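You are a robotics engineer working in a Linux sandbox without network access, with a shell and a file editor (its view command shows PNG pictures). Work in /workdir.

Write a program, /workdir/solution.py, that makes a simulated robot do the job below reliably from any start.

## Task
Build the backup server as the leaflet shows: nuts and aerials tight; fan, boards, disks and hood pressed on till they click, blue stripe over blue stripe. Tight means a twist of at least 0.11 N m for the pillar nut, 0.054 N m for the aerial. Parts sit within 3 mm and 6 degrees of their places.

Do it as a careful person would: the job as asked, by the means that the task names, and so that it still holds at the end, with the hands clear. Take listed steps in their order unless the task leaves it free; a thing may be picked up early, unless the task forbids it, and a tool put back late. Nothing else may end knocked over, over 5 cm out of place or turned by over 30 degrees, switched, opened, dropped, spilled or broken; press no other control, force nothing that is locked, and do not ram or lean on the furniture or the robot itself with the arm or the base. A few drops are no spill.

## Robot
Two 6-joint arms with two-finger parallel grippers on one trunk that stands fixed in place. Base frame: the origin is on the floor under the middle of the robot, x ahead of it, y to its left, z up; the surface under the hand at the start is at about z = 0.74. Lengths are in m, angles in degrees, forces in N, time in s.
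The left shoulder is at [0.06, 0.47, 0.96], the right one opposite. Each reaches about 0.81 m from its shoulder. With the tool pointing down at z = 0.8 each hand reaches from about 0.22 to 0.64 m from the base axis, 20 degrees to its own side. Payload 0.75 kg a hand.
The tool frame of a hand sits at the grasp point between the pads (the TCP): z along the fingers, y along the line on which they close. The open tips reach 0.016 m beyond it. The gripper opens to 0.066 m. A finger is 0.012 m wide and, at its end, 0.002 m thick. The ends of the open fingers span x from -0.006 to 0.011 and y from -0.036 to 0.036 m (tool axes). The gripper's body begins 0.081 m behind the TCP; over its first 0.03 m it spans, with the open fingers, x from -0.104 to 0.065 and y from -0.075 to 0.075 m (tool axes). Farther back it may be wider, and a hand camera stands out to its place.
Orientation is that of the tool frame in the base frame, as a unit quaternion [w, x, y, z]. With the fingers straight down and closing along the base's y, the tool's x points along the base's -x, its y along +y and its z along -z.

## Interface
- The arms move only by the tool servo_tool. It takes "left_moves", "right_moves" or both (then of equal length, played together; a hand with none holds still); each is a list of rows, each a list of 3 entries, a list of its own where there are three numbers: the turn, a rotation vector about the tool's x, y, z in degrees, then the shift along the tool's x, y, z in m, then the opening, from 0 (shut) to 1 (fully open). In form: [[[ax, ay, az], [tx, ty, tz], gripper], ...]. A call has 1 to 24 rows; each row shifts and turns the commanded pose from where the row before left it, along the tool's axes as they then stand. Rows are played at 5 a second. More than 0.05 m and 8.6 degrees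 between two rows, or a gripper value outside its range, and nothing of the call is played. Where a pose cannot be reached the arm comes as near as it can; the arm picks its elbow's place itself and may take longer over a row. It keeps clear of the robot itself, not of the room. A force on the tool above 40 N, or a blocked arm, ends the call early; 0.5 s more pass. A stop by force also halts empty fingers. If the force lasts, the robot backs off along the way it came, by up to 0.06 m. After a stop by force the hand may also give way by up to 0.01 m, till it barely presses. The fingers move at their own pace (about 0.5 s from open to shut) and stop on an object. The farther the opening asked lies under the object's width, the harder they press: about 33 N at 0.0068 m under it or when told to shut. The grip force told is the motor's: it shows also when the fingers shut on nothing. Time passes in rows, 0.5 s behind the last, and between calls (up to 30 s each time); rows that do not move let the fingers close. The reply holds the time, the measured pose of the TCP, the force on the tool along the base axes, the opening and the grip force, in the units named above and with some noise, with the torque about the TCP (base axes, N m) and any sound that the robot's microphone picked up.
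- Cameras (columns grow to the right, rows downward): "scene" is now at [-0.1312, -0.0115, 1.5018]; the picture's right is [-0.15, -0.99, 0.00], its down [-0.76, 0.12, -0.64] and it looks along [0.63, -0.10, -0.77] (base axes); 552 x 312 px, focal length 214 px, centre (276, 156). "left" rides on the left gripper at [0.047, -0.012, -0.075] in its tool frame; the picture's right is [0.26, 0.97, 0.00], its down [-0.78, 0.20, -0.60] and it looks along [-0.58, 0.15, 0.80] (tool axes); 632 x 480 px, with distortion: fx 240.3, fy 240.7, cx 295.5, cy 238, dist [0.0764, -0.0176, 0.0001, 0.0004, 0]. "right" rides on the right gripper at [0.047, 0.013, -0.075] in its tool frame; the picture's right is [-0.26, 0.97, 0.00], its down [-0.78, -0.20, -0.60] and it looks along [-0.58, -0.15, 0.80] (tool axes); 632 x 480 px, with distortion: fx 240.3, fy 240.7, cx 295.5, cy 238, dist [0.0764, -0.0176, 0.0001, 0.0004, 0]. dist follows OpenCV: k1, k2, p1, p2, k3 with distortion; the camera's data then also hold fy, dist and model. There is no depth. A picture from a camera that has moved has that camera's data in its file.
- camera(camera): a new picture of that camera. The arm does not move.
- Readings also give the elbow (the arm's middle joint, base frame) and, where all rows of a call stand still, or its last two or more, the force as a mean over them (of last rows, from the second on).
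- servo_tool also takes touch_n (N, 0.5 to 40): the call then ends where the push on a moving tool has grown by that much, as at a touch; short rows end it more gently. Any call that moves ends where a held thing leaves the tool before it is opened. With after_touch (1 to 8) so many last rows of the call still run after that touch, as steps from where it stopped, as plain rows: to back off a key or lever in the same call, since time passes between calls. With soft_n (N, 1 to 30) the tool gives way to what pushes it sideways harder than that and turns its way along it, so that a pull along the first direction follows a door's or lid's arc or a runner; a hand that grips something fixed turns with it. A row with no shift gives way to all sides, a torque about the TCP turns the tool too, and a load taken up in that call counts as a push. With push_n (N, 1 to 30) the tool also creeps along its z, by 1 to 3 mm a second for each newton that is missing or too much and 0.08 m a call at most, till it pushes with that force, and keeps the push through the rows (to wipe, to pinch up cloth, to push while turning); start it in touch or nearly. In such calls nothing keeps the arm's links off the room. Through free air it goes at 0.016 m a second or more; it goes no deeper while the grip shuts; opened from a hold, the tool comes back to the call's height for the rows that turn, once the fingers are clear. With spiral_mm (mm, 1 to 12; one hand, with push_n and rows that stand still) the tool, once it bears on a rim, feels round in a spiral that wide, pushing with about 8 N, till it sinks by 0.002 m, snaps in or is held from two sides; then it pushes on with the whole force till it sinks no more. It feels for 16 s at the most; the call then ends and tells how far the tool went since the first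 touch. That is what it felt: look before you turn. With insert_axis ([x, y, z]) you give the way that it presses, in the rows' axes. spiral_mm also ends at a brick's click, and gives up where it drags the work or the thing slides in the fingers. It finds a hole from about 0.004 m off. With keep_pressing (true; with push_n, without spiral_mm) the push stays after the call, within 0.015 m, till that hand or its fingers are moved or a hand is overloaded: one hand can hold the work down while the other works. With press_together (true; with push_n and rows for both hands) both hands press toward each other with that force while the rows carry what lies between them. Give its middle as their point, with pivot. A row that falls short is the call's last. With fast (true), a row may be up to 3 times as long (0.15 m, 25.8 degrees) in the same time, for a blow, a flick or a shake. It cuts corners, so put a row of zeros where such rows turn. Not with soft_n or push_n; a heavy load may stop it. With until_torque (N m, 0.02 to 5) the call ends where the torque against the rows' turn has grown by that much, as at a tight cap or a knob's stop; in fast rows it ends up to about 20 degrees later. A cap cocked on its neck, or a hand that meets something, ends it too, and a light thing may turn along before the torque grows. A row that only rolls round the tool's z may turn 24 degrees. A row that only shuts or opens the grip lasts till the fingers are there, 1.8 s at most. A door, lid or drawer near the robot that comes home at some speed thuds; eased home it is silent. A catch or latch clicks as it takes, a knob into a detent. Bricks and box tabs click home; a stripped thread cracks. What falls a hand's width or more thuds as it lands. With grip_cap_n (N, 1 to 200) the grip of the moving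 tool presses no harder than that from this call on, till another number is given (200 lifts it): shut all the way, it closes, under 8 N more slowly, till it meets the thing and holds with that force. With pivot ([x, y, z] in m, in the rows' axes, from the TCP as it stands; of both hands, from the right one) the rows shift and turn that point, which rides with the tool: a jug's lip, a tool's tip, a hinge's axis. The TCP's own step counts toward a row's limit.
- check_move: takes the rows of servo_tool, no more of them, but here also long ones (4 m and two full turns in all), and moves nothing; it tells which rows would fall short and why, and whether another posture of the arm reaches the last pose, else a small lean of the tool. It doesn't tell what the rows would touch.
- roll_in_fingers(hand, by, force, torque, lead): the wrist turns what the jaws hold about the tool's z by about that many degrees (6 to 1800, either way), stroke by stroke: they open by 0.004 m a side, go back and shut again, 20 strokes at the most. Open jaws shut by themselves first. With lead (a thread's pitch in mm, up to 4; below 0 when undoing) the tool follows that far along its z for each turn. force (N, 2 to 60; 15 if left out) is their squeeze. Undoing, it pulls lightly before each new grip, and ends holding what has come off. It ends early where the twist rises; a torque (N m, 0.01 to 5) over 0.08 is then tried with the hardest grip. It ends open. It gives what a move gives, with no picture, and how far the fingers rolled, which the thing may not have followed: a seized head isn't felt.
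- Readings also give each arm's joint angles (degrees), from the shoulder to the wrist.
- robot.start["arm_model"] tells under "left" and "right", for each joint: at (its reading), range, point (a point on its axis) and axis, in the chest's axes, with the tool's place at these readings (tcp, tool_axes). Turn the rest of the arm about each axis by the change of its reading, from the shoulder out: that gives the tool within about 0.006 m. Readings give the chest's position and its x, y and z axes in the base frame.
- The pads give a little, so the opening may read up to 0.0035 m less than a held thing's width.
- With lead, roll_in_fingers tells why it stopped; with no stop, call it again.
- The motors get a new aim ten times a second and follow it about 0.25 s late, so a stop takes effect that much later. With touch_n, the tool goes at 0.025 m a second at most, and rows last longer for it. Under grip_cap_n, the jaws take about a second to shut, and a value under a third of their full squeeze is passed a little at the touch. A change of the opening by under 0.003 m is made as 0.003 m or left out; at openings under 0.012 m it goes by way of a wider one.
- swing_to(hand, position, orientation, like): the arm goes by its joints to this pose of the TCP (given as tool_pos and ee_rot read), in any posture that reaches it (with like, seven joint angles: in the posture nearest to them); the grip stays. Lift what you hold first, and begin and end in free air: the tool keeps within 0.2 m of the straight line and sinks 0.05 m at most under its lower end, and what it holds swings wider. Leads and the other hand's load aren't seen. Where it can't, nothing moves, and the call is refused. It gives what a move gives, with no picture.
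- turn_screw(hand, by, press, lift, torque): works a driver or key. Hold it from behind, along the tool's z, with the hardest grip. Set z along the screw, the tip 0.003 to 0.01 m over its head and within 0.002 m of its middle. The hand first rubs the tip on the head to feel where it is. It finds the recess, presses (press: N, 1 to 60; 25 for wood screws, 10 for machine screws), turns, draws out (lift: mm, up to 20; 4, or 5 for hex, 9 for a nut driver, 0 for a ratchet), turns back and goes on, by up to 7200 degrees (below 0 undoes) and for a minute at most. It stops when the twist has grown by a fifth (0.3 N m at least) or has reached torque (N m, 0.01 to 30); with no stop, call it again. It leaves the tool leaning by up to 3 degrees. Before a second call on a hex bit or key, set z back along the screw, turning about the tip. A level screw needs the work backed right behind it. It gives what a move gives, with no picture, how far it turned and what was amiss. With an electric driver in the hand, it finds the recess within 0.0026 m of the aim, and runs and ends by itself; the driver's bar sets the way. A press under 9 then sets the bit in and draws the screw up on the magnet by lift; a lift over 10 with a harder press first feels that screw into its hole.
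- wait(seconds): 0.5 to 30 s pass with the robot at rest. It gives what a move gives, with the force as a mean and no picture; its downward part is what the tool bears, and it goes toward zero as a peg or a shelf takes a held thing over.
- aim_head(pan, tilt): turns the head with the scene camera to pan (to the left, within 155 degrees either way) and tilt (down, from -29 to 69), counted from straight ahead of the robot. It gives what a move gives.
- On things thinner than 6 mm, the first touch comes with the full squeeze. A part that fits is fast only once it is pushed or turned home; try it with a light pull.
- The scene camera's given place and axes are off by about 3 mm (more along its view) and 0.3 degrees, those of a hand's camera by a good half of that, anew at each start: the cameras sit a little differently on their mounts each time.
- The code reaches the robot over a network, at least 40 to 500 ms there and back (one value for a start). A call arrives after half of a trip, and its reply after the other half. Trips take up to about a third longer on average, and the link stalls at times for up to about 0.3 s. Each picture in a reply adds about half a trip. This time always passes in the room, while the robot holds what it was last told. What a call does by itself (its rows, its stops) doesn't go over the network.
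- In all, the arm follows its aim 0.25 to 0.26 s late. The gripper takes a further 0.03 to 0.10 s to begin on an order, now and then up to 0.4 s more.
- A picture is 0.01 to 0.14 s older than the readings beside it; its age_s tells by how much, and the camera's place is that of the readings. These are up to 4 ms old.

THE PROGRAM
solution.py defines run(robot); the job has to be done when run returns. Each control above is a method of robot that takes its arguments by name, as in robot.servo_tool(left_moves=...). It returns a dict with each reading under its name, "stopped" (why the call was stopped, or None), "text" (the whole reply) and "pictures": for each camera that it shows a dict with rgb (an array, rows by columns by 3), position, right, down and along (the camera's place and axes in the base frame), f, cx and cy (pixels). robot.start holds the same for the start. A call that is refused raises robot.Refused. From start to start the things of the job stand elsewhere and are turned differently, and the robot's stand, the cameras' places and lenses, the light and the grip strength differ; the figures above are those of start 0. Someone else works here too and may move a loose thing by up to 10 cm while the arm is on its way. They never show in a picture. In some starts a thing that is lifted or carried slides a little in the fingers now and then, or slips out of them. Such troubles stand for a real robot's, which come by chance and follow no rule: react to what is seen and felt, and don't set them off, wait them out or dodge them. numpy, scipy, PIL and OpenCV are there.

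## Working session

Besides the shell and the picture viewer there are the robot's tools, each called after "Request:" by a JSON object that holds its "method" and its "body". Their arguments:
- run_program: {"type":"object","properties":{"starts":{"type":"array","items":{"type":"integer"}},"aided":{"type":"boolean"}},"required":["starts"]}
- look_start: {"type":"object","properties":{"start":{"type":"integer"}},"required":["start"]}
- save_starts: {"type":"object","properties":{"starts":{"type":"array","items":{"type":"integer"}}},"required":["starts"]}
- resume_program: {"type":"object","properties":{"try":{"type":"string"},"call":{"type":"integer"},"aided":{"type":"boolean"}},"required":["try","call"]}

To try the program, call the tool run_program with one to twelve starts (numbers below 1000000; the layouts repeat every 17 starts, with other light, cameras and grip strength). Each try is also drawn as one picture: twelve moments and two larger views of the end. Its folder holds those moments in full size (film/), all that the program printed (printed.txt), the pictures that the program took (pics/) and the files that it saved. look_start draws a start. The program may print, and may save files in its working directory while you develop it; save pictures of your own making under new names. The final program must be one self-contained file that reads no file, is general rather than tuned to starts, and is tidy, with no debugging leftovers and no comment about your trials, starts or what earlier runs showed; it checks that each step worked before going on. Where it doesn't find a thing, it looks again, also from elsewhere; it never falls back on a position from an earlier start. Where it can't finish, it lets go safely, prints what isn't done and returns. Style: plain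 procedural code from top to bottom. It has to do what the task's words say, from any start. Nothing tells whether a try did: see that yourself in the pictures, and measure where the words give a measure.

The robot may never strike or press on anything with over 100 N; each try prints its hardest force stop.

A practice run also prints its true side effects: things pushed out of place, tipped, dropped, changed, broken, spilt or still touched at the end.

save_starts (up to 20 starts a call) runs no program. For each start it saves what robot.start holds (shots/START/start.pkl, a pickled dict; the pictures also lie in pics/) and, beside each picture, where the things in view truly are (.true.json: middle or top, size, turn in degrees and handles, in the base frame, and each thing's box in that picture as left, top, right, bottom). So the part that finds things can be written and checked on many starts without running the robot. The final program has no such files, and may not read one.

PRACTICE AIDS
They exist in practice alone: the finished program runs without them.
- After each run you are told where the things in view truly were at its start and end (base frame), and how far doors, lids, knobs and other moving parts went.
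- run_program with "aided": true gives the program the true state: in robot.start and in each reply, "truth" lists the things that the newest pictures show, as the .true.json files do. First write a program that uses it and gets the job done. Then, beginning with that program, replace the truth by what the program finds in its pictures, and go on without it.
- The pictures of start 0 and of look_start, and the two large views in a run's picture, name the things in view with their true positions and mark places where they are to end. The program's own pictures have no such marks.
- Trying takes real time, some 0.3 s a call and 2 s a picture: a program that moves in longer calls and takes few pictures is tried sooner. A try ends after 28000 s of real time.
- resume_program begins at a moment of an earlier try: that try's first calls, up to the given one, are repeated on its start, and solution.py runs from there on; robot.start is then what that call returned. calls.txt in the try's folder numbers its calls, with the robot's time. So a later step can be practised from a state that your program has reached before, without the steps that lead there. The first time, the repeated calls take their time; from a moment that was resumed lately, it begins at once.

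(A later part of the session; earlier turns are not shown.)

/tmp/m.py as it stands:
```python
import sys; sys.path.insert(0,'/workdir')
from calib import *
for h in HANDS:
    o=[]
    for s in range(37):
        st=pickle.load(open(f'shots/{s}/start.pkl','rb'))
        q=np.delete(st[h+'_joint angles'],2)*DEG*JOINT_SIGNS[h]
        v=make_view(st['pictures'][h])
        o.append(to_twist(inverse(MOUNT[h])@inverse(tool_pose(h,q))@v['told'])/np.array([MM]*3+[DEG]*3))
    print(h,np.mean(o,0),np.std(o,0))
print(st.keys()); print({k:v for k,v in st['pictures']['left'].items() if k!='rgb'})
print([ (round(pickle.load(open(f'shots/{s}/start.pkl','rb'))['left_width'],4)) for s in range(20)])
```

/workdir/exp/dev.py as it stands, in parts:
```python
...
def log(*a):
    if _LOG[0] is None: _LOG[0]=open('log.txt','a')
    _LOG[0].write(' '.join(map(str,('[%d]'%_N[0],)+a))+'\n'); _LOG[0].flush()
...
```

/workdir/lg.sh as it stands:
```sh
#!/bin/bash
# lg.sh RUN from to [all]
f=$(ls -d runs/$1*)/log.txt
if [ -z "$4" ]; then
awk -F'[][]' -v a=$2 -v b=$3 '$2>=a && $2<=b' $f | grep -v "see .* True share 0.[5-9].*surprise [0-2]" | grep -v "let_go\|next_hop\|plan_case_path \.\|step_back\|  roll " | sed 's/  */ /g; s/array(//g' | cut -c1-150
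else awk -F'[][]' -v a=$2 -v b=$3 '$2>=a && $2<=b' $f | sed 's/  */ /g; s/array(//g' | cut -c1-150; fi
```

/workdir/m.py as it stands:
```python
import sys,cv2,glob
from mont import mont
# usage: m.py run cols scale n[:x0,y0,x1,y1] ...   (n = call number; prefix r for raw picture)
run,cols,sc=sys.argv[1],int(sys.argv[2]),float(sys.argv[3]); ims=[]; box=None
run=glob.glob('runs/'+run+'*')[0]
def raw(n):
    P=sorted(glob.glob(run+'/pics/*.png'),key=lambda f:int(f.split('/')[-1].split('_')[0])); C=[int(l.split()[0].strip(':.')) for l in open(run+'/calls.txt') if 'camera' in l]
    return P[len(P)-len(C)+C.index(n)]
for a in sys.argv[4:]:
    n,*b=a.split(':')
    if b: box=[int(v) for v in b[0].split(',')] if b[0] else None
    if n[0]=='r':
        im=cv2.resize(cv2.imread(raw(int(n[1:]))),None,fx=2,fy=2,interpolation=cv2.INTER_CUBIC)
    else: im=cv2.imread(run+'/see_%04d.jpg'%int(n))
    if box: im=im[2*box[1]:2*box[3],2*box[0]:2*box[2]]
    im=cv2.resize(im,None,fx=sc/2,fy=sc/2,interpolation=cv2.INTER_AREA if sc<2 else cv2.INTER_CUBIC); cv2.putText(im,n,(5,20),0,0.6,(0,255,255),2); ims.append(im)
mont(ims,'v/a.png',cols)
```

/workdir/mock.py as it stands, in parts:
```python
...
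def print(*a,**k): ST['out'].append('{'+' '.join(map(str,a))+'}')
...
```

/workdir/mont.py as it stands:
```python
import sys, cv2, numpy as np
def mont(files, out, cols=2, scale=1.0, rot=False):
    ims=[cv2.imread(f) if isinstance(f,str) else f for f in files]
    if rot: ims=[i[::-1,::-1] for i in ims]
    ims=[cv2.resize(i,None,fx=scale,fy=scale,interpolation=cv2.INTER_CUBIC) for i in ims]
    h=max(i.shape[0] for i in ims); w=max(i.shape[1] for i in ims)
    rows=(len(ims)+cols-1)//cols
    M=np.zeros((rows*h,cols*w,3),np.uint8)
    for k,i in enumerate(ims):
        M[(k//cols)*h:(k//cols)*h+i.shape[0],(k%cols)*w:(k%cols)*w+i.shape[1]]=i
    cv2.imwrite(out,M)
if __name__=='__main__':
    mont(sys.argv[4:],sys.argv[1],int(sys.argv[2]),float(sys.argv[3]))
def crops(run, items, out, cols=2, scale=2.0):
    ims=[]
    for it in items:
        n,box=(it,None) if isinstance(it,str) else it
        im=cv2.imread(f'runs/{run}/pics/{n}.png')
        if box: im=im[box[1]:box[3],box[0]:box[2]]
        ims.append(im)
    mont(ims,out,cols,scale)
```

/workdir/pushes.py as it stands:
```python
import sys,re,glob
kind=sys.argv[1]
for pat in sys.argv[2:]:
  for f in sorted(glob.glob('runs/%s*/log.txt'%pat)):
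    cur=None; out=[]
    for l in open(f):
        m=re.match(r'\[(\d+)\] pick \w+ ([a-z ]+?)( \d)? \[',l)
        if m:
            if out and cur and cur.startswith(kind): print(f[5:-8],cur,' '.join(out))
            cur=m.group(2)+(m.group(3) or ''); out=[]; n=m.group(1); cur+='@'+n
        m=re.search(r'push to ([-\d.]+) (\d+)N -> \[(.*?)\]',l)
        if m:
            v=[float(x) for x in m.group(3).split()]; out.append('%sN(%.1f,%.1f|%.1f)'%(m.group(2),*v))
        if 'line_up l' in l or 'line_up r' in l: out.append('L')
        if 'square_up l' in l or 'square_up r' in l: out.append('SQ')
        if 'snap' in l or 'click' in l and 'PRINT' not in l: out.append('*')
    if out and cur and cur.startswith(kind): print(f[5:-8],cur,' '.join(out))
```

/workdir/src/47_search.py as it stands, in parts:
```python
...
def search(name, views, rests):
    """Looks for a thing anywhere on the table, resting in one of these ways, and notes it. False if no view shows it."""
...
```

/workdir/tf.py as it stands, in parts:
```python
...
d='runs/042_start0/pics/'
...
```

```bash
cd /workdir && ./lg.sh 057_start88 920 975
```

```text
[924] BUILT aerial 1 True calls 83 real 97 true [0.273, 0.002, 0.882] yaw -128.0 tilt 0 est-true [-1. 2. -2.]
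[924] CHECKPOINT done aerial 1 call 924
[924] pick right aerial 2 [ 345 -231 754 -141 0] lean -20 w 14 at [ 0. 0. 14.]
[933] pick done 8s ('F [-1.6 -1.1 0.8] T [-0.04 0.02 0.03] w 12.6 sq 33', [ 0.5, -0. , -0.2, 0. , 0.1, -0. ]))
[935] held aerial 2 [ 0.4 0.2 -0.4 0.5 0.1 0.2] true [0.345, -0.232, 0.828] yaw -82.0 tilt 0 est-true [ 2. 2. -0.]
[935] line_up right [ 75 52 89 -45 0] 0.011800000000000001 False
[940] see aerial 2 False share 0.26 n 37 surprise 1.8 [-0. -0. 0.1 0.3 0.3 -0. ]
[940] see aerial 2 False share 0.25 n 43 surprise 1.5 [-0.3 0. -5.1 0.2 0.6 -0. ]
[940] see hood True share 0.82 n 618 surprise 4.2 [-4.3 3.6 -0.8 1. 0.2 -0. ]
[940] held aerial 2 [ 0.4 0.2 -0.4 0.5 0.1 0.2] true [0.243, 0.148, 0.92] yaw 116.0 tilt 1 est-true [-0. 3. 1.]
[942] see aerial 2 True share 0.36 n 36 surprise 2.3 [-0.1 -0. -0.2 0.3 0.4 -0. ]
[942] held aerial 2 [ 0.4 0.3 -0.3 0.7 -0.3 0.3] true [0.244, 0.146, 0.895] yaw 116.0 tilt 0 est-true [-0. 3. 0.]
[944] line_up done 13s [ 0.4 0.3 -0.3 0.7 -0.3 0.3]
[947] push to 5.3 2N -> [2. 2.8 1.9] [ 0.1 0.3 -0.3] F [-1.8 -1.5 3.2] T [ 0.06 -0.19 -0.07] w 12.8 sq 34
[951] push to 3.3 2N -> [0.8 1.5 3.5] [ 0.1 0.1 -0.3] F [-0.5 -0.3 5.3] T [-0.07 0. -0.01] w 12.6 sq 33
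[952] push to 1.3 2N -> [1.7 1. 3.5] [-0. -0.7 0. ] F [0.1 0.6 6.9] T [0.15 0.02 0.06] w 12.6 sq 33
[952] start_thread right [ 76 53 89 -45 0]
[953] push to 3.4 0N -> [1.2 1.7 3.7] [-0.1 -0.2 0.1] F [-2.4 -9. 1.2] T [ 0.07 -0.03 -0.08] w 12.6 sq 33
[956] <servo_tool> None ['heard: thud, thud']
[956] start_thread done 5s F [ 0.3 0.5 -1.6] T [ 0.07 0. -0.08] w 27.5 sq 0
[956] pick left aerial 2 [242 149 841 102 0] lean 0 w 14 at [ 0. 0. 16.]
[963] see hood True share 0.79 n 318 surprise 4.1 [-3.7 4. -0.3 0.5 0.3 0.7]
[963] see aerial 2 False share 0.05 n 110 surprise 0.7 [ 0.1 0.1 -0.2 -0.1 0.1 0. ]
[965] see aerial 2 False share 0.06 n 127 surprise 0.8 [-0. 0.1 -0.1 0.2 0.2 0. ]
[970] lose aerial 2
[970] MISSED aerial 2 wanted 13.6 F [ 0.9 -2. -2.1] T [ 0.06 0.02 -0.02] w 0.0 sq 26
[970] PRINT Setback with the aerial 2: the aerial 2 is not where it was
[970] CHECKPOINT setback3 call 970
```

```bash
cd /workdir && grep -H "left the tool\|thud" runs/05[0-7]*/log.txt | cut -c6-150; for r in 057_start77 057_start88 057_start89; do grep -h -B6 -A0 "PRINT Setback" runs/$r/log.txt | sed 's/  */ /g' | cut -c1-150 | head -16; grep -h "find_.* done" runs/$r/log.txt | head -4 | cut -c1-190; done
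```

```text
050_start63/log.txt:[294]    <servo_tool> stopped in row 6 (left hand): the held thing left the tool; the commanded pose is now the measured one 
050_start63/log.txt:[845]    <servo_tool> stopped in row 9 (left hand): the held thing left the tool; the commanded pose is now the measured one 
054_start70/log.txt:[498]    <servo_tool> None ['heard: pop, thud']
054_start71/log.txt:[787]    <servo_tool> None ['heard: thud']
054_start72/log.txt:[848]    <servo_tool> None ['heard: thud']
054_start79/log.txt:[291]    <servo_tool> stopped in row 6 (left hand): the held thing left the tool; the commanded pose is now the measured one 
054_start80/log.txt:[536]    <servo_tool> stopped in row 8 (left hand): the held thing left the tool; the commanded pose is now the measured one 
057_start77/log.txt:[684]    <servo_tool> stopped in row 6 (right hand): the held thing left the tool; the commanded pose is now the measured one
057_start87/log.txt:[144]    <servo_tool> stopped in row 8 (left hand): the held thing left the tool; the commanded pose is now the measured one 
057_start88/log.txt:[764]    <servo_tool> stopped in row 6 (right hand): the held thing left the tool; the commanded pose is now the measured one
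057_start88/log.txt:[956]    <servo_tool> None ['heard: thud, thud']
057_start89/log.txt:[170]    <servo_tool> stopped in row 5 (left hand): the held thing left the tool; the commanded pose is now the measured one 
[681] pick done 12s ('F [ 4.2 3.4 -0.1] T [ 0.1 -0.19 -0.05] w 15.7 sq 33', array([-0.3, 0. , -0.4, -0. , -0.1, 0. ]))
[683] see hood True share 0.47 n 241 surprise 1.7 [ 1.3 0.2 0.1 -0. -0.1 -0. ]
[683] held hood [ 0.8 -0.1 -1. 0. -0.1 0. ] true [0.47, -0.178, 0.821] yaw 175.0 tilt 0 est-true [ 3. 1. -0.]
[683] line_up right [ 0 0 10 0 0] 0.013900000000000001 False
[684] <servo_tool> stopped in row 6 (right hand): the held thing left the tool; the commanded pose is now the measured one ['heard: thud', 'stopped in
[685] lose hood
[685] PRINT Setback with the hood: the hood is not where it was
[715]    find_large done 1s (None, array([ 477., -178.,  740.]), np.float64(1.0), 'true [0.475, -0.179, 0.792] yaw 168.0 tilt 0 est-true [ 2.  0. -0.]')
[199] next_hop done 0s 
[199] pick left heat sink [368 368 740 -90 0] lean 0 w 46 at [ 0. 0. 14.]
[206] see heat sink False share 0.14 n 586 surprise 2.1 [0.7 2.4 1.1 0.2 0. 0.1]
[206] see heat sink False share 0.18 n 579 surprise 1.8 [2.9 5.1 0.4 0.1 0.1 0.1]
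[206] see heat sink False share 0.24 n 510 surprise 3.0 [ 3.5 23.7 -0.5 0.1 0. -1.5]
[206] lose heat sink
[206] PRINT Setback with the heat sink: the heat sink is not where it was
--
[749] pick right hood [ 545 -183 740 -4 0] lean -16 w 14 at [ 0. 0. 96.]
[757] see hood True share 0.77 n 321 surprise 1.9 [-1. -0.2 -0.2 -0.6 0.2 -0.2]
[759] see hood True share 0.74 n 290 surprise 1.3 [-0.2 -0.2 -0.3 0. 0.1 0. ]
[763] pick done 14s ('F [-2.5 -0.5 2.5] T [0.16 0.25 0.13] w 15.6 sq 33', array([ 0.3, -0. , -0. , 0. , 0.1, -0. ]))
[764] <servo_tool> stopped in row 6 (right hand): the held thing left the tool; the commanded pose is now the measured one ['stopped in row 6 (right h
[765] lose hood
[765] PRINT Setback with the hood: the hood is not where it was
--
[233]    find_small done 1s (None, array([421., 363., 740.]), np.float64(1.0), 'true [0.425, 0.361, 0.753] yaw 89.0 tilt 0 est-true [-4.  2. -0.]')
[796]    find_large done 1s (None, array([ 544., -183.,  740.]), np.float64(1.0), 'true [0.542, -0.186, 0.792] yaw -4.0 tilt 0 est-true [ 2.  3. -0.]')
[998]    find_large done 1s (None, array([305.,  84., 740.]), np.float64(1.0), 'true [0.307, 0.081, 0.757] yaw 102.0 tilt 0 est-true [-1.  3.  0.]')
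[998]    find_small done 4s ('hood', array([238., 146., 841.]), np.float64(1.0), 'true [0.272, -0.003, 0.882] yaw 43.0 tilt 0 est-true [-34. 148.   1.]')
[167] pick done 14s ('F [ 1.9 -4.1 -0.5] T [ 0.05 0.09 -0.06] w 14.6 sq 33', array([ 1.2, -0. , 1.9, 0. , 0.3, -0. ]))
[169] see nut 1 True share 0.63 n 36 surprise 2.1 [-1.6 -0. 0.4 -0.2 0.1 0. ]
[169] held nut 1 [-0.3 -0.1 1.5 -0.2 0.2 -0. ] true [0.295, -0.009, 0.787] yaw -114.0 tilt 1 est-true [ 4. 4. -0.]
[169] line_up left [ -33 -44 26 -135 0] 0.011800000000000001 False
[170] <servo_tool> stopped in row 5 (left hand): the held thing left the tool; the commanded pose is now the measured one ['stopped in row 5 (left han
[171] lose nut 1
[171] PRINT Setback with the nut 1: the nut 1 is not where it was
[199]    find_small done 3s False
[226]    find_small done 2s (None, array([295.,  -7., 740.]), np.float64(1.0), 'true [0.291, -0.007, 0.757] yaw -117.0 tilt 0 est-true [ 4.  0. -0.]')
```

```bash
cd /workdir && cat > tw.py <<'E'
import sys,re,glob,numpy as np
for pat in sys.argv[1:]:
  for f in sorted(glob.glob('runs/%s*/log.txt'%pat)):
    strokes=[]
    for l in open(f):
        if re.match(r'\[\d+\] take_again',l): strokes.append([])
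        m=re.search(r'roll (-?\d+) twist ([-\d.]+)',l)
        if m and strokes: strokes[-1].append((int(m.group(1)),float(m.group(2))))
        m=re.search(r'BUILT (\w+ ?\d?) (\w+).*?true \[.*?, .*?, (.*?)\]',l)
        if 'BUILT' in l:
            if strokes:
                s=' | '.join('%d: '%(-100*st[0][1])+' '.join('%d'%(100*t) for a,t in st[1:]) for st in strokes if st)
                print(f[9:16],m and m.group(1),m and m.group(3),s)
            strokes=[]
E
python3 tw.py 057 | grep aerial | cut -c1-260;  python3 tw.py 057 | grep -v aerial | sed 's/|.*|\(.*|.*\)$/|..|\1/' | cut -c1-200
```

```text
start75 aerial 1 0.882 5: 9 11 7 8 9 5 10 10 7 | 2: 4 3 9 6 | 2: 4 3 5 9 | 2: 3 7 19 13 19 19 24 16 24 21 17 18
start75 aerial 2 0.882 4: 6 7 11 3 5 | 3: 7 5 6 3 | 6: 9 5 10 4 5 | 4: 3 7 6 23 16 18 19 23 22 25 21 22 20
start76 aerial 1 0.884 5: 12 9 11 12 5 13 4 13 9 11 | 4: 6 11 12 13 10 8 13 8 8 10 8
start76 aerial 2 0.882 6: 6 3 6 6 | 3: 10 4 5 7 7 | 6: 4 3 4 8 | 6: 7 1 23 26 24 22 20 20 19 22 24 27
start77 aerial 1 0.882 4: 5 8 6 9 | 6: 9 5 6 9 | 8: 6 2 19 22 23 21 17 21 20 22 19 24
start77 aerial 2 0.882 3: 3 4 7 6 | 6: 9 9 4 4 7 8 | 5: 7 11 6 20 22 19 27 19 26 24 16 21 20
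start81 aerial 1 0.882 0: 8 5 1 5 9 9 8 12 8 10 9 8 8 8 | -1: 3 7 6 10 11 5 9 9 6 6 5 | 9: 2 7 3 7 | 4: 5 4 9 8 18 22 22 22 12 18 19 26 19 26
start81 aerial 2 0.882 5: 5 9 7 7 10 8 | 5: 5 7 6 2 | 4: 4 10 6 27 22 16 16 17 21 22 23 25 24
start82 aerial 1 0.882 7: 8 9 8 7 | 9: 4 6 11 8 4 | 5: 4 7 4 8 | 5: 6 4 21 20 21 22 23 25 21 28 24 21
start82 aerial 2 0.882 6: 7 6 3 6 | 10: 6 9 10 11 6 5 | 7: 8 9 20 20 23 21 27 24 32 24 22 16
start83 aerial 1 0.882 6: 2 5 5 8 | 8: 6 8 7 8 | 6: 5 7 10 7 9 | 6: 9 8 17 22 26 28 24 19 22 23 23 31
start83 aerial 2 0.882 7: 9 8 6 7 | 4: 10 8 7 6 9 | 3: 5 7 23 23 24 27 26 28 25 28 28 27
start84 aerial 1 0.882 6: 6 8 9 8 | 6: 5 8 7 10 | 2: 9 5 5 11 9 | 6: 7 12 9 10 22 25 19 25 26 28 26 28 23 23
start84 aerial 2 0.882 8: 4 10 10 6 9 7 | 4: 10 4 5 4 | 2: 2 8 8 4 | 5: 6 4 24 28 26 24 21 23 19 21 23 24
start85 aerial 1 0.882 2: 5 3 6 0 | 4: 6 8 8 8 5 8 | 4: 3 3 19 21 15 22 23 31 22 22 21 23
start85 aerial 2 0.882 7: 5 3 6 3 | 5: 5 4 8 1 | 3: 7 5 19 21 25 21 25 22 15 22 23 19
start86 aerial 1 0.882 6: 8 7 6 6 | 4: 7 7 8 9 | 4: 8 3 4 3 | 3: 5 10 2 20 26 21 22 20 24 20 20 27 25
start86 aerial 2 0.882 12: 12 9 10 9 5 9 | 7: 5 4 8 6 | 2: 7 8 19 18 19 24 23 26 25 21 15 20
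start88 aerial 1 0.882 5: 10 6 6 8 9 | 6: 9 7 10 3 | 0: 6 12 11 8 10 5 26 20 25 26 31 32 23 24 17 25
start89 aerial 1 0.882 3: 5 10 8 3 6 11 7 | 4: 3 6 2 8 | 7: 8 6 9 10 7 | 7: 7 5 18 27 22 21 19 26 23 23 24 20
start89 aerial 2 0.882 5: 6 9 5 2 5 | 10: 3 4 10 4 4 | 8: 7 11 4 22 28 24 26 21 27 32 28 28 19
start75 nut 1 0.783 3: 4 12 7 10 5 |..| 2: 8 4 13 9 | 3: 10 6 20 24 28 25 24 19 19 23 25 21
start75 nut 2 0.783 3: 6 7 8 5 |..| 0: 9 5 5 3 | 4: 8 17 20 11 17 15 17 23 22 17 22
start76 nut 1 0.783 0: 9 4 8 9 |..| 6: 1 4 6 6 | 7: 11 13 18 16 20 24 24 22 18 15 18
start76 nut 2 0.783 2: 6 0 4 8 |..| 7: 8 8 6 8 | 11: 6 14 20 18 21 16 19 21 23 24 25
start77 nut 1 0.783 3: 2 4 7 2 |..| 8: 8 2 5 5 | 0: 7 16 20 14 22 23 26 18 13 12 23
start77 nut 2 0.783 6: 8 4 12 7 |..| 6: 9 17 17 19 20 18 19 17 13 14 17 | 1: 15 17 16 25 26 28 20 16 13 15
start81 nut 1 0.783 3: 3 6 8 6 |..| 6: 5 3 6 4 | 4: 4 20 19 18 21 20 19 14 16 15 16
start81 nut 2 0.783 9: 8 5 6 6 |..| 8: 7 8 4 9 | 1: 8 14 17 15 24 21 23 28 21 22 9
start82 nut 1 0.783 5: 5 12 4 9 11 |..| 3: 5 11 12 7 | 3: 6 11 24 20 23 23 22 21 20 20 24 19
start82 nut 2 0.783 9: 7 4 5 9 |..| 8: 9 1 6 11 | 4: 8 18 21 21 23 21 19 17 12 19 19
start83 nut 1 0.783 6: 6 6 7 6 |..| 5: 10 9 1 5 | 0: 5 23 26 24 20 17 17 17 16 18 19
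start83 nut 2 0.783 6: 7 13 6 7 13 |..| 11: 4 7 8 8 | 10: 5 20 21 22 22 24 17 18 14 23 25
start84 nut 1 0.783 5: 8 9 8 3 |..| 7: 0 11 11 9 | 4: 7 20 14 19 22 21 21 25 28 24 23
start84 nut 2 0.783 6: 7 9 7 6 |..| 8: 10 3 10 5 | 5: 10 21 22 26 12 20 17 25 20 22 21
start85 nut 1 0.783 5: 8 10 9 8 |..| 2: 4 5 10 9 | 5: 9 21 21 24 18 24 22 19 18 22 18
start85 nut 2 0.783 3: 7 6 7 10 |..| 3: 3 7 9 5 | 3: 6 7 17 21 18 16 25 23 22 23 23 20
start86 nut 1 0.783 6: 7 9 6 9 |..| 5: 4 2 1 11 | 7: 4 14 18 20 8 22 21 22 23 24 21
start86 nut 2 0.783 2: 8 2 4 5 |..| 3: 0 8 6 10 | 3: 4 19 19 25 17 23 15 17 17 20 21
start88 nut 1 0.783 -1: 6 6 6 5 |..| 3: 11 2 9 5 | 6: 8 18 14 23 16 14 21 13 26 19 22
start88 nut 2 0.783 6: 9 10 7 8 |..| 1: 5 6 8 9 | 7: 7 22 23 25 24 21 19 19 19 27 22
start89 nut 1 0.783 7: 8 5 6 7 |..| 1: 6 10 5 5 | 7: 7 14 20 19 21 21 19 23 22 23 22
start89 nut 2 0.783 2: 7 8 3 6 |..| 2: 10 4 4 6 | -1: 8 17 23 21 23 22 23 24 28 18 26
```

```bash
cd /workdir && cat > drops.py <<'E'
import re,glob,collections
picks=collections.Counter(); 
for f in sorted(glob.glob('runs/*/log.txt')):
    cur=None;k=0;last=None
    for l in open(f):
        m=re.match(r'\[(\d+)\] pick (\w+) ([a-z ]+?)( \d)? \[(.*?)\]',l)
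        if m: cur=m.group(3); where=m.group(5); n0=m.group(1)
        if re.search(r'pick done',l): picks[cur]+=1; k+=1; nd=int(re.match(r'\[(\d+)',l).group(1))
        if 'left the tool' in l and cur:
            n=int(re.match(r'\[(\d+)',l).group(1)); print(f[5:-8],cur,'pick no',k,'call',n,'+%d'%(n-nd),re.search(r'row \d+',l).group(0),where)
print(picks,sum(picks.values()))
E
python3 drops.py; ./lg.sh 054_start80 525 585 | cut -c1-200
```

```text
021_start7 case pick no 2 call 69 +5 row 11 567   5 740 -84   0
042_start0 nut pick no 16 call 711 +89 row 4 271 272 740 180   0
042_start2 case pick no 4 call 111 +11 row 8 602  52 740   0   0
042_start3 heat sink pick no 8 call 247 +3 row 4 320 403 740 180   0
043_start2 case pick no 5 call 178 +7 row 5 562  53 740  -1   0
043_start5 case pick no 3 call 80 +3 row 4 574 -16 740 -62   0
045_start1 heat sink pick no 6 call 196 +3 row 4 332 365 740   0   0
045_start5 case pick no 3 call 78 +3 row 8 574 -23 740 -66   0
048_start57 processor pick no 5 call 115 +1 row 5 224 -20 761 -94   0
050_start63 nut pick no 9 call 294 +1 row 6  271  111  740 -120    0
050_start63 aerial pick no 23 call 845 +17 row 9  316 -144  755  -55    0
054_start79 nut pick no 8 call 291 +3 row 6 226 209 744 -27  81
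054_start80 disk pick no 14 call 536 +1 row 8 504 368 753 -78   0
057_start77 hood pick no 17 call 684 +3 row 6  473 -176  740  175    0
057_start87 processor pick no 5 call 144 +3 row 8 358 -26 761 -88   0
057_start88 hood pick no 18 call 764 +1 row 6  545 -183  740   -4    0
057_start89 nut pick no 6 call 170 +3 row 5 299  -5 740  90   0
Counter({'nut': 189, 'case': 161, 'aerial': 113, 'heat sink': 94, 'disk': 87, 'fan': 76, 'memory': 72, 'processor': 63, 'hood': 41, 'wireless card': 38, 'peg holder': 1}) 935
[526] BUILT memory 2 True calls 31 real 51 true [0.456, 0.156, 0.767] yaw 30.0 tilt 0 est-true [-5. 4. 0.]
[526] CHECKPOINT done memory 2 call 526
[526] pick left disk 1 [504 368 753 -78 0] lean 0 w 10 at [ 0. 0. 60.]
[531] see card holder True share 0.46 n 210 surprise 1.1 [ 0.2 -0.6 -0.5 0.1 0.1 -0.3]
[531] see disk 1 True share 0.47 n 151 surprise 1.6 [-0.6 -0.2 -0.4 -0.5 -0.3 0.1]
[533] see card holder True share 0.41 n 229 surprise 0.7 [-0. 0.1 -0.1 0.1 0.1 -0. ]
[533] see disk 1 True share 0.42 n 156 surprise 1.5 [-0.4 0.3 -0.1 -0. 0.3 -0. ]
[535] pick done 12s ('F [ 1.1 -1.4 2.3] T [0.01 0.01 0.08] w 8.9 sq 33', [-0.8, 0. , -0.4, 0. , -0.1, -0. ]))
[536] <servo_tool> stopped in row 8 (left hand): the held thing left the tool; the commanded pose is now the measured one ['stopped in row 8 (left han
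[537] lose disk 1
[537] PRINT Setback with the disk 1: the disk 1 is not where it was
[537] CHECKPOINT setback1 call 537
[565] find_small disk 1 .
[565] find_small done 0s ('card holder', [504., 369., 752.]), np.float64(1.0), 'true [0.508, 0.363, 0.789] yaw -78.0 tilt 0 est-true [-5. 6. -2.]')
[565] pick left disk 1 [504 369 752 -78 1] lean 0 w 10 at [ 0. 0. 60.]
[569] see disk 1 True share 0.47 n 131 surprise 2.2 [-1.1 -0.4 -2.2 0.1 -0.3 -0.4]
[571] see card holder True share 0.38 n 225 surprise 0.7 [ 0.2 -0. -0.3 0.1 0.1 0. ]
[571] see disk 1 True share 0.43 n 131 surprise 1.8 [ 0.2 0.4 -1. 0.3 -0.2 -0.2]
[573] pick done 9s ('F [ 0.3 -0.3 3.9] T [0.08 0.05 0.07] w 8.9 sq 33', [-1. , 0. , -1.2, -0. , -0. , 0. ]))
[575] held disk 1 [-1. 0. -1.2 -0. -0. 0. ] true [0.508, 0.364, 0.816] yaw -79.0 tilt 1 est-true [-5. 5. -5.]
[575] line_up left [45 0 12 0 0] 0.0201 False
[579] held disk 1 [-1. 0. -1.2 -0. -0.1 0. ] true [0.486, 0.171, 0.841] yaw 30.0 tilt 1 est-true [-6. 7. -5.]
[581] held disk 1 [-1. 0. -1.2 -0. -0.1 0. ] true [0.485, 0.17, 0.816] yaw 30.0 tilt 1 est-true [-5. 6. -5.]
[582] line_up done 12s [-1. 0. -1.2 -0. -0.1 0. ]
[583] push to 13.6 0N -> [-1.6 2.4 10.3] [ 0.6 0.3 -0.1] F [-4.5 3.4 0.9] T [-0.02 -0.07 0.04] w 8.9 sq 33
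[584] push to 5.3 3N -> [-0.8 2.3 7. ] [-0.3 -0.2 -0.1] F [ 4.5 -2.8 -2.3] T [ 0.05 0.05 -0.02] w 8.9 sq 34
[585] push to 2.0 3N -> [-1.2 2.5 -0.5] [ 0.2 -0. -0.2] F [-3.1 4.2 0. ] T [ 0.02 -0.06 -0.04] w 8.9 sq 33
```

```bash
cd /workdir && python3 pushes.py nut 057 | cut -c5-330 | sed 's/2N//g'; python3 pushes.py aerial 057 | cut -c5-400 | sed 's/2N//g'
```

```text
start75 nut 1@175 L (-0.4,2.5|7.5) (-0.6,0.2|7.4) (-1.3,1.9|7.2) (0.3,-1.6|6.2) (0.7,-0.2|3.4) 0N(0.5,-0.9|3.5)
start75 nut 2@329 L (4.0,0.5|7.4) (0.2,-0.0|4.6) (0.0,-0.2|4.6) 0N(-0.0,-0.1|4.7)
start76 nut 1@185 L (3.9,-2.2|8.4) (-0.2,-1.3|5.7) (-0.1,-1.4|5.6) 0N(-0.2,-1.4|5.6)
start76 nut 2@317 L (4.0,-1.0|8.0) (0.3,-0.3|5.2) (0.3,-0.4|5.2) 0N(0.2,-0.2|5.2)
start77 nut 1@172 L (-1.3,2.6|8.2) (0.6,1.2|5.5) (0.7,1.1|5.6) 0N(0.7,1.0|5.6)
start77 nut 2@320 L (-0.7,5.7|10.3) (1.7,3.5|10.0) (-0.9,0.8|10.3) (-1.1,-4.7|3.9) (-1.3,-5.2|3.5) (2.9,3.7|10.4) L (1.0,-2.4|7.3) (-0.3,0.9|4.4) (-0.2,0.9|4.4) 0N(-0.3,0.8|4.4)
start81 nut 1@163 L (2.8,-1.4|7.7) (-0.2,-1.9|5.0) (-0.3,-1.8|5.1) 0N(-0.3,-1.8|5.0)
start81 nut 2@316 L (4.4,-1.6|6.2) (-0.4,-1.0|3.4) (-0.3,-0.9|3.4) 0N(-0.4,-0.8|3.4)
start82 nut 1@209 L (-0.0,3.6|7.2) (0.4,0.2|4.2) (0.4,0.1|4.2) 0N(0.4,0.1|4.2)
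start82 nut 2@315 L (-0.9,4.0|7.4) (0.4,-0.1|7.6) (-1.3,1.6|7.3) (0.3,-2.3|7.5) (0.4,1.1|4.8) (0.4,1.2|4.6) 0N(0.4,0.9|4.7)
start83 nut 1@195 L (-1.0,3.6|8.4) (0.1,0.1|5.6) (0.1,0.0|5.7) 0N(0.0,-0.1|5.7)
start83 nut 2@302 L (-2.7,-2.5|8.5) (0.8,-1.2|5.9) (0.9,-1.0|5.8) 0N(0.9,-1.0|5.8)
start84 nut 1@184 L (3.6,-1.5|6.1) (0.5,0.7|3.4) (0.5,0.4|3.4) 0N(0.5,0.3|3.4)
start84 nut 2@316 L (3.5,-0.7|8.0) (0.3,-0.1|5.0) (0.4,-0.2|5.0) 0N(0.2,-0.1|5.0)
start85 nut 1@218 L (1.7,5.3|9.9) (-1.1,1.3|9.8) (0.0,2.2|9.9) (-0.2,-1.5|4.1) (-0.2,-1.2|2.9) (1.6,-3.3|3.1) (0.9,-2.1|3.1) L (-3.0,2.2|6.2) (-1.0,1.1|3.8) (-1.1,1.0|3.7) 0N(-1.1,1.1|3.7)
start85 nut 2@401 L (-1.1,-4.8|8.3) (-2.0,1.1|5.6) (-1.9,1.1|5.5) 0N(-1.7,1.1|5.6)
start86 nut 1@190 L (0.1,3.9|7.4) (-0.1,0.2|4.6) (-0.1,0.2|4.6) 0N(-0.1,0.2|4.6)
start86 nut 2@332 L (-1.4,3.1|6.8) (-0.9,0.3|4.0) (-0.8,0.3|3.9) 0N(-0.9,0.1|4.1)
start88 nut 1@257 L (-0.6,-4.3|7.8) (-0.5,-0.0|4.7) (-0.4,0.1|4.8) 0N(-0.3,0.1|4.9)
start88 nut 2@415 L (5.4,0.6|6.5) (0.6,0.4|3.9) (0.7,0.3|3.9) 0N(0.6,0.4|3.9)
start89 nut 1@154 L
start89 nut 1@226 L (2.1,-2.6|8.0) (0.4,0.1|7.9) (1.4,-0.2|8.0) (-0.5,-0.6|5.3) (-0.6,-0.7|5.2) 0N(-0.7,-0.5|5.3)
start89 nut 2@377 L (2.0,-2.7|5.6) (-0.0,0.1|2.9) (-0.0,-0.0|2.8) 0N(-0.0,-0.0|2.9)
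start75 aerial 1@651 L (-1.6,3.0|6.2) (0.8,0.0|2.7) (0.9,0.2|2.5) 0N(0.9,0.0|2.6)
start75 aerial 2@751 L (-2.1,4.4|7.2) (1.2,-0.8|3.4) (1.3,-0.6|3.2) 0N(1.2,-0.7|3.3)
start76 aerial 1@637 L (4.0,-0.1|5.6) (0.3,0.2|1.8) (0.4,0.2|1.7) (1.6,-0.3|5.7) (2.2,-2.8|5.8) (-1.5,0.4|5.9) (-1.3,-0.5|5.8) (0.5,-2.3|5.7) (1.2,-4.5|5.9) L (-2.5,1.7|7.5) (0.1,-0.3|3.6) (0.1,-0.4|3.6) 0N(0.1,-0.4|3.6)
start76 aerial 2@750 L (4.4,0.2|6.9) (0.1,0.4|3.3) (0.4,0.3|3.2) 0N(0.3,0.3|3.2)
start77 aerial 1@771 L (-1.7,3.5|8.6) (0.2,1.0|4.8) (0.3,1.1|4.8) 0N(0.3,1.1|4.8)
start77 aerial 2@868 L (-1.8,-2.7|8.0) (0.2,-0.1|4.2) (0.2,-0.1|4.2) 0N(0.3,-0.1|4.3)
start81 aerial 1@672 L (3.5,1.9|6.5) (-0.3,0.0|3.5) (-0.2,0.2|2.5) 0N(-0.2,0.2|2.6)
start81 aerial 2@808 L (3.9,1.0|9.2) (0.1,-0.6|5.6) (0.3,-0.8|5.5) 0N(0.2,-0.7|5.5)
start82 aerial 1@653 L (-2.8,-2.3|6.7) (-1.3,2.1|6.5) (0.9,0.3|2.7) (1.0,0.2|2.7) 0N(0.9,0.1|2.8)
start82 aerial 2@754 L (-3.4,-1.9|8.6) (0.2,0.2|5.0) (0.1,0.3|4.9) 0N(0.1,0.2|4.9)
start83 aerial 1@617 L (-3.0,2.9|6.5) (-1.0,-1.0|2.4) (-1.3,-1.1|2.4) 0N(-1.1,-0.9|2.4)
start83 aerial 2@738 L (3.7,1.3|8.2) (0.9,0.4|4.1) (0.8,0.5|4.1) 0N(0.8,0.5|4.1)
start84 aerial 1@649 L (-3.9,-0.7|8.0) (0.3,-0.7|4.3) (0.2,-0.8|4.3) 0N(0.2,-0.7|4.3)
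start84 aerial 2@745 L (-2.7,1.9|7.8) (-0.1,0.4|4.1) (-0.1,0.5|4.0) 0N(-0.2,0.4|4.0)
start85 aerial 1@713 L (0.8,-3.1|8.1) (-1.6,0.4|4.2) (-1.6,0.3|4.2) 0N(-1.5,0.2|4.2)
start85 aerial 2@782 L (2.2,-2.5|7.3) (-1.7,0.4|3.6) (-1.8,0.4|3.7) 0N(-1.8,0.4|3.7)
start86 aerial 1@662 L (-4.6,-1.7|8.0) (-1.1,1.1|8.1) (-0.8,-1.8|8.1) (1.7,0.2|4.2) (1.8,0.3|4.3) 0N(1.7,0.2|4.2)
start86 aerial 2@785 L (-2.6,-2.9|8.4) (0.1,1.3|4.7) (0.0,1.2|4.7) 0N(-0.1,1.3|4.7)
start88 aerial 1@841 L (3.2,1.5|9.3) (1.2,-0.5|5.4) (1.1,-0.8|5.4) 0N(1.0,-0.7|5.4)
start88 aerial 2@924 L (2.0,2.8|1.9) (0.8,1.5|3.5) (1.7,1.0|3.5) 0N(1.2,1.7|3.7)
start89 aerial 1@725 L (2.3,3.7|7.0) (-1.0,0.9|3.4) (-2.1,0.3|3.3) 0N(-1.5,0.7|3.5)
start89 aerial 2@849 L (2.8,-1.9|9.4) (0.9,0.5|9.6) (1.2,-0.4|9.5) (-1.0,1.0|9.4) (-0.2,-1.8|5.8) (-0.2,-2.0|5.7) 0N(-0.2,-2.0|5.7)
```

```bash
cd /workdir && for k in processor fan wireless memory disk hood; do python3 pushes.py $k 057 | sed 's/ [0-9]*N([^)]*) \* .*$/ */' | cut -c5-300 | awk '{ if (gsub(/N\(/,"N(")>5 || $0 ~ /hood/) print }'; done
```

```text
start81 memory 1@485 L 2N(-0.0,-0.1|4.3) 3N(0.0,-0.2|3.7) 3N(0.1,-0.1|3.5) 3N(0.1,-0.3|3.4) 5N(-0.1,-0.1|2.6) 9N(0.1,-0.4|2.0) *
start84 memory 2@501 L 2N(1.4,-1.0|5.4) 3N(1.5,-1.7|5.6) 3N(1.5,-1.7|5.7) 3N(1.6,-1.7|5.6) 5N(1.5,-1.6|5.6) 8N(1.7,-1.6|5.5) 2N(0.1,0.1|5.0) 3N(0.0,-0.1|3.8) 3N(0.2,-0.2|3.6) 3N(0.1,-0.0|2.1) *
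start86 memory 2@528 L 2N(-0.6,-0.2|4.7) 3N(-0.5,-0.2|3.9) 3N(-0.5,-0.2|3.8) 3N(-0.3,-0.3|3.0) 5N(-0.3,-0.2|2.9) 8N(-0.1,-0.1|2.5) *
start76 disk 1@531 L 0N(-0.0,-0.6|13.7) 3N(0.6,-0.5|13.4) 0N(0.1,-0.9|14.2) 3N(0.5,-1.1|13.8) 0N(0.0,1.3|14.2) 3N(-0.0,0.8|5.9) 3N(-0.3,0.5|-0.9) 9N(0.2,-0.3|-0.9) *
start82 disk 2@571 L 0N(1.5,1.5|16.9) 0N(-0.5,-2.3|16.4) 0N(0.6,2.2|14.7) 3N(-0.1,0.7|6.5) 3N(-0.1,1.0|-0.2) 9N(0.5,1.4|-0.5) *
start88 disk 2@691 L 0N(-0.1,-0.1|12.3) 3N(-0.3,0.2|6.6) 3N(-1.3,0.6|6.0) SQ L 0N(-0.9,-0.3|14.7) 3N(0.1,0.1|6.4) 3N(-0.0,-0.4|-0.8) *
start89 disk 1@595 L 0N(0.4,0.8|15.4) 3N(0.2,-1.7|13.3) 3N(-0.0,-2.6|12.4) 0N(0.1,2.7|11.9) 3N(-0.2,-0.7|9.2) 3N(0.3,-3.1|6.7) SQ L 0N(0.2,-0.1|15.1) 3N(0.6,-0.4|7.0) *
start75 hood@610 L 0N(-0.4,0.9|9.2) 3N(-0.5,1.3|1.1) 9N(-0.9,0.1|1.1) 14N(-0.7,1.4|1.1) *
start76 hood@599 L 0N(-1.1,-0.1|6.4) 3N(0.3,0.3|0.4) 9N(-0.6,0.2|0.3) 14N(-2.4,-0.0|0.8) 19N(-1.6,-0.1|-0.0) 24N(-2.7,-0.3|0.5) *
start77 hood@668 L
start77 hood@715 L 0N(-0.1,0.2|6.1) 3N(-0.6,0.7|0.0) 9N(-1.2,0.6|-0.2) 14N(-0.7,0.6|-0.2) 19N(0.7,0.5|-0.2) 24N(0.4,0.9|-0.8) *
start81 hood@631 L 0N(-0.5,0.7|7.6) 3N(-0.1,1.0|2.1) 9N(0.6,0.8|1.9) *
start82 hood@608 L 0N(0.1,-0.6|4.7) 3N(-0.2,-0.1|0.1) 9N(-0.1,-0.1|0.1) 14N(0.0,-0.1|0.1) 19N(-0.3,0.0|0.0) 24N(-0.3,-0.3|-0.2) 14N(-0.2,-0.4|-0.1) *
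start83 hood@579 L 0N(0.7,0.3|7.2) 3N(0.2,0.6|0.7) 9N(-0.1,-0.1|0.5) 14N(-0.1,0.7|0.1) *
start84 hood@608 L 0N(-0.6,0.1|4.8) 3N(-0.7,0.4|0.7) 9N(-2.7,-0.6|1.3) 14N(-0.9,0.9|0.2) *
start85 hood@675 L 0N(0.2,-0.2|7.5) 3N(0.0,0.5|0.3) 9N(0.0,0.4|0.0) 14N(-0.4,-0.1|0.1) *
start86 hood@620 L 0N(-0.2,-0.1|3.8) 3N(-1.2,-0.3|-0.0) 9N(-1.0,-0.3|-0.0) *
start88 hood@796 L 0N(0.3,0.4|6.4) 3N(-0.1,0.6|0.3) 9N(0.4,0.6|-0.1) 14N(-0.7,1.1|-0.1) 19N(0.1,0.7|-0.2) 24N(-0.0,0.6|-0.4) *
start89 hood@691 L 0N(0.1,0.3|7.9) 3N(-0.6,-0.5|0.2) 9N(0.1,-0.5|0.0) 14N(-0.1,-0.6|-0.0) *
```

```bash
cd /workdir && python3 m.py 057_start88 2 0.62 935 940 942 963 && ./lg.sh 057_start88 935 966 all | cut -c1-170
```

```text
[935] see aerial 2 True share 0.56 n 38 surprise 1.3 [-0.2 0. 0.2 0.5 0. -0. ]
[935] held aerial 2 [ 0.4 0.2 -0.4 0.5 0.1 0.2] true [0.345, -0.232, 0.828] yaw -82.0 tilt 0 est-true [ 2. 2. -0.]
[935] line_up right [ 75 52 89 -45 0] 0.011800000000000001 False
[940] see aerial 2 False share 0.26 n 37 surprise 1.8 [-0. -0. 0.1 0.3 0.3 -0. ]
[940] see aerial 2 False share 0.25 n 43 surprise 1.5 [-0.3 0. -5.1 0.2 0.6 -0. ]
[940] see hood True share 0.82 n 618 surprise 4.2 [-4.3 3.6 -0.8 1. 0.2 -0. ]
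[940] held aerial 2 [ 0.4 0.2 -0.4 0.5 0.1 0.2] true [0.243, 0.148, 0.92] yaw 116.0 tilt 1 est-true [-0. 3. 1.]
[942] see aerial 2 True share 0.36 n 36 surprise 2.3 [-0.1 -0. -0.2 0.3 0.4 -0. ]
[942] see hood True share 0.69 n 360 surprise 1.8 [ 0.1 0.2 0.5 -0.1 -0.2 0.1]
[942] held aerial 2 [ 0.4 0.3 -0.3 0.7 -0.3 0.3] true [0.244, 0.146, 0.895] yaw 116.0 tilt 0 est-true [-0. 3. 0.]
[944] line_up done 13s [ 0.4 0.3 -0.3 0.7 -0.3 0.3]
[947] push to 5.3 2N -> [2. 2.8 1.9] [ 0.1 0.3 -0.3] F [-1.8 -1.5 3.2] T [ 0.06 -0.19 -0.07] w 12.8 sq 34
[951] push to 3.3 2N -> [0.8 1.5 3.5] [ 0.1 0.1 -0.3] F [-0.5 -0.3 5.3] T [-0.07 0. -0.01] w 12.6 sq 33
[952] push to 1.3 2N -> [1.7 1. 3.5] [-0. -0.7 0. ] F [0.1 0.6 6.9] T [0.15 0.02 0.06] w 12.6 sq 33
[952] start_thread right [ 76 53 89 -45 0]
[953] push to 3.4 0N -> [1.2 1.7 3.7] [-0.1 -0.2 0.1] F [-2.4 -9. 1.2] T [ 0.07 -0.03 -0.08] w 12.6 sq 33
[953] let_go right hood
[955] let_go done 2s F [-0.1 -0.5 -0.9] T [0.03 0.04 0.05] w 27.5 sq 0
[956] <servo_tool> None ['heard: thud, thud']
[956] start_thread done 5s F [ 0.3 0.5 -1.6] T [ 0.07 0. -0.08] w 27.5 sq 0
[956] pick left aerial 2 [242 149 841 102 0] lean 0 w 14 at [ 0. 0. 16.]
[963] see hood True share 0.79 n 318 surprise 4.1 [-3.7 4. -0.3 0.5 0.3 0.7]
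[963] see aerial 2 False share 0.05 n 110 surprise 0.7 [ 0.1 0.1 -0.2 -0.1 0.1 0. ]
[965] see hood True share 0.74 n 334 surprise 1.6 [-0.3 0.4 -0.1 0.1 -0. 0. ]
[965] see aerial 2 False share 0.06 n 127 surprise 0.8 [-0. 0.1 -0.1 0.2 0.2 0. ]
```

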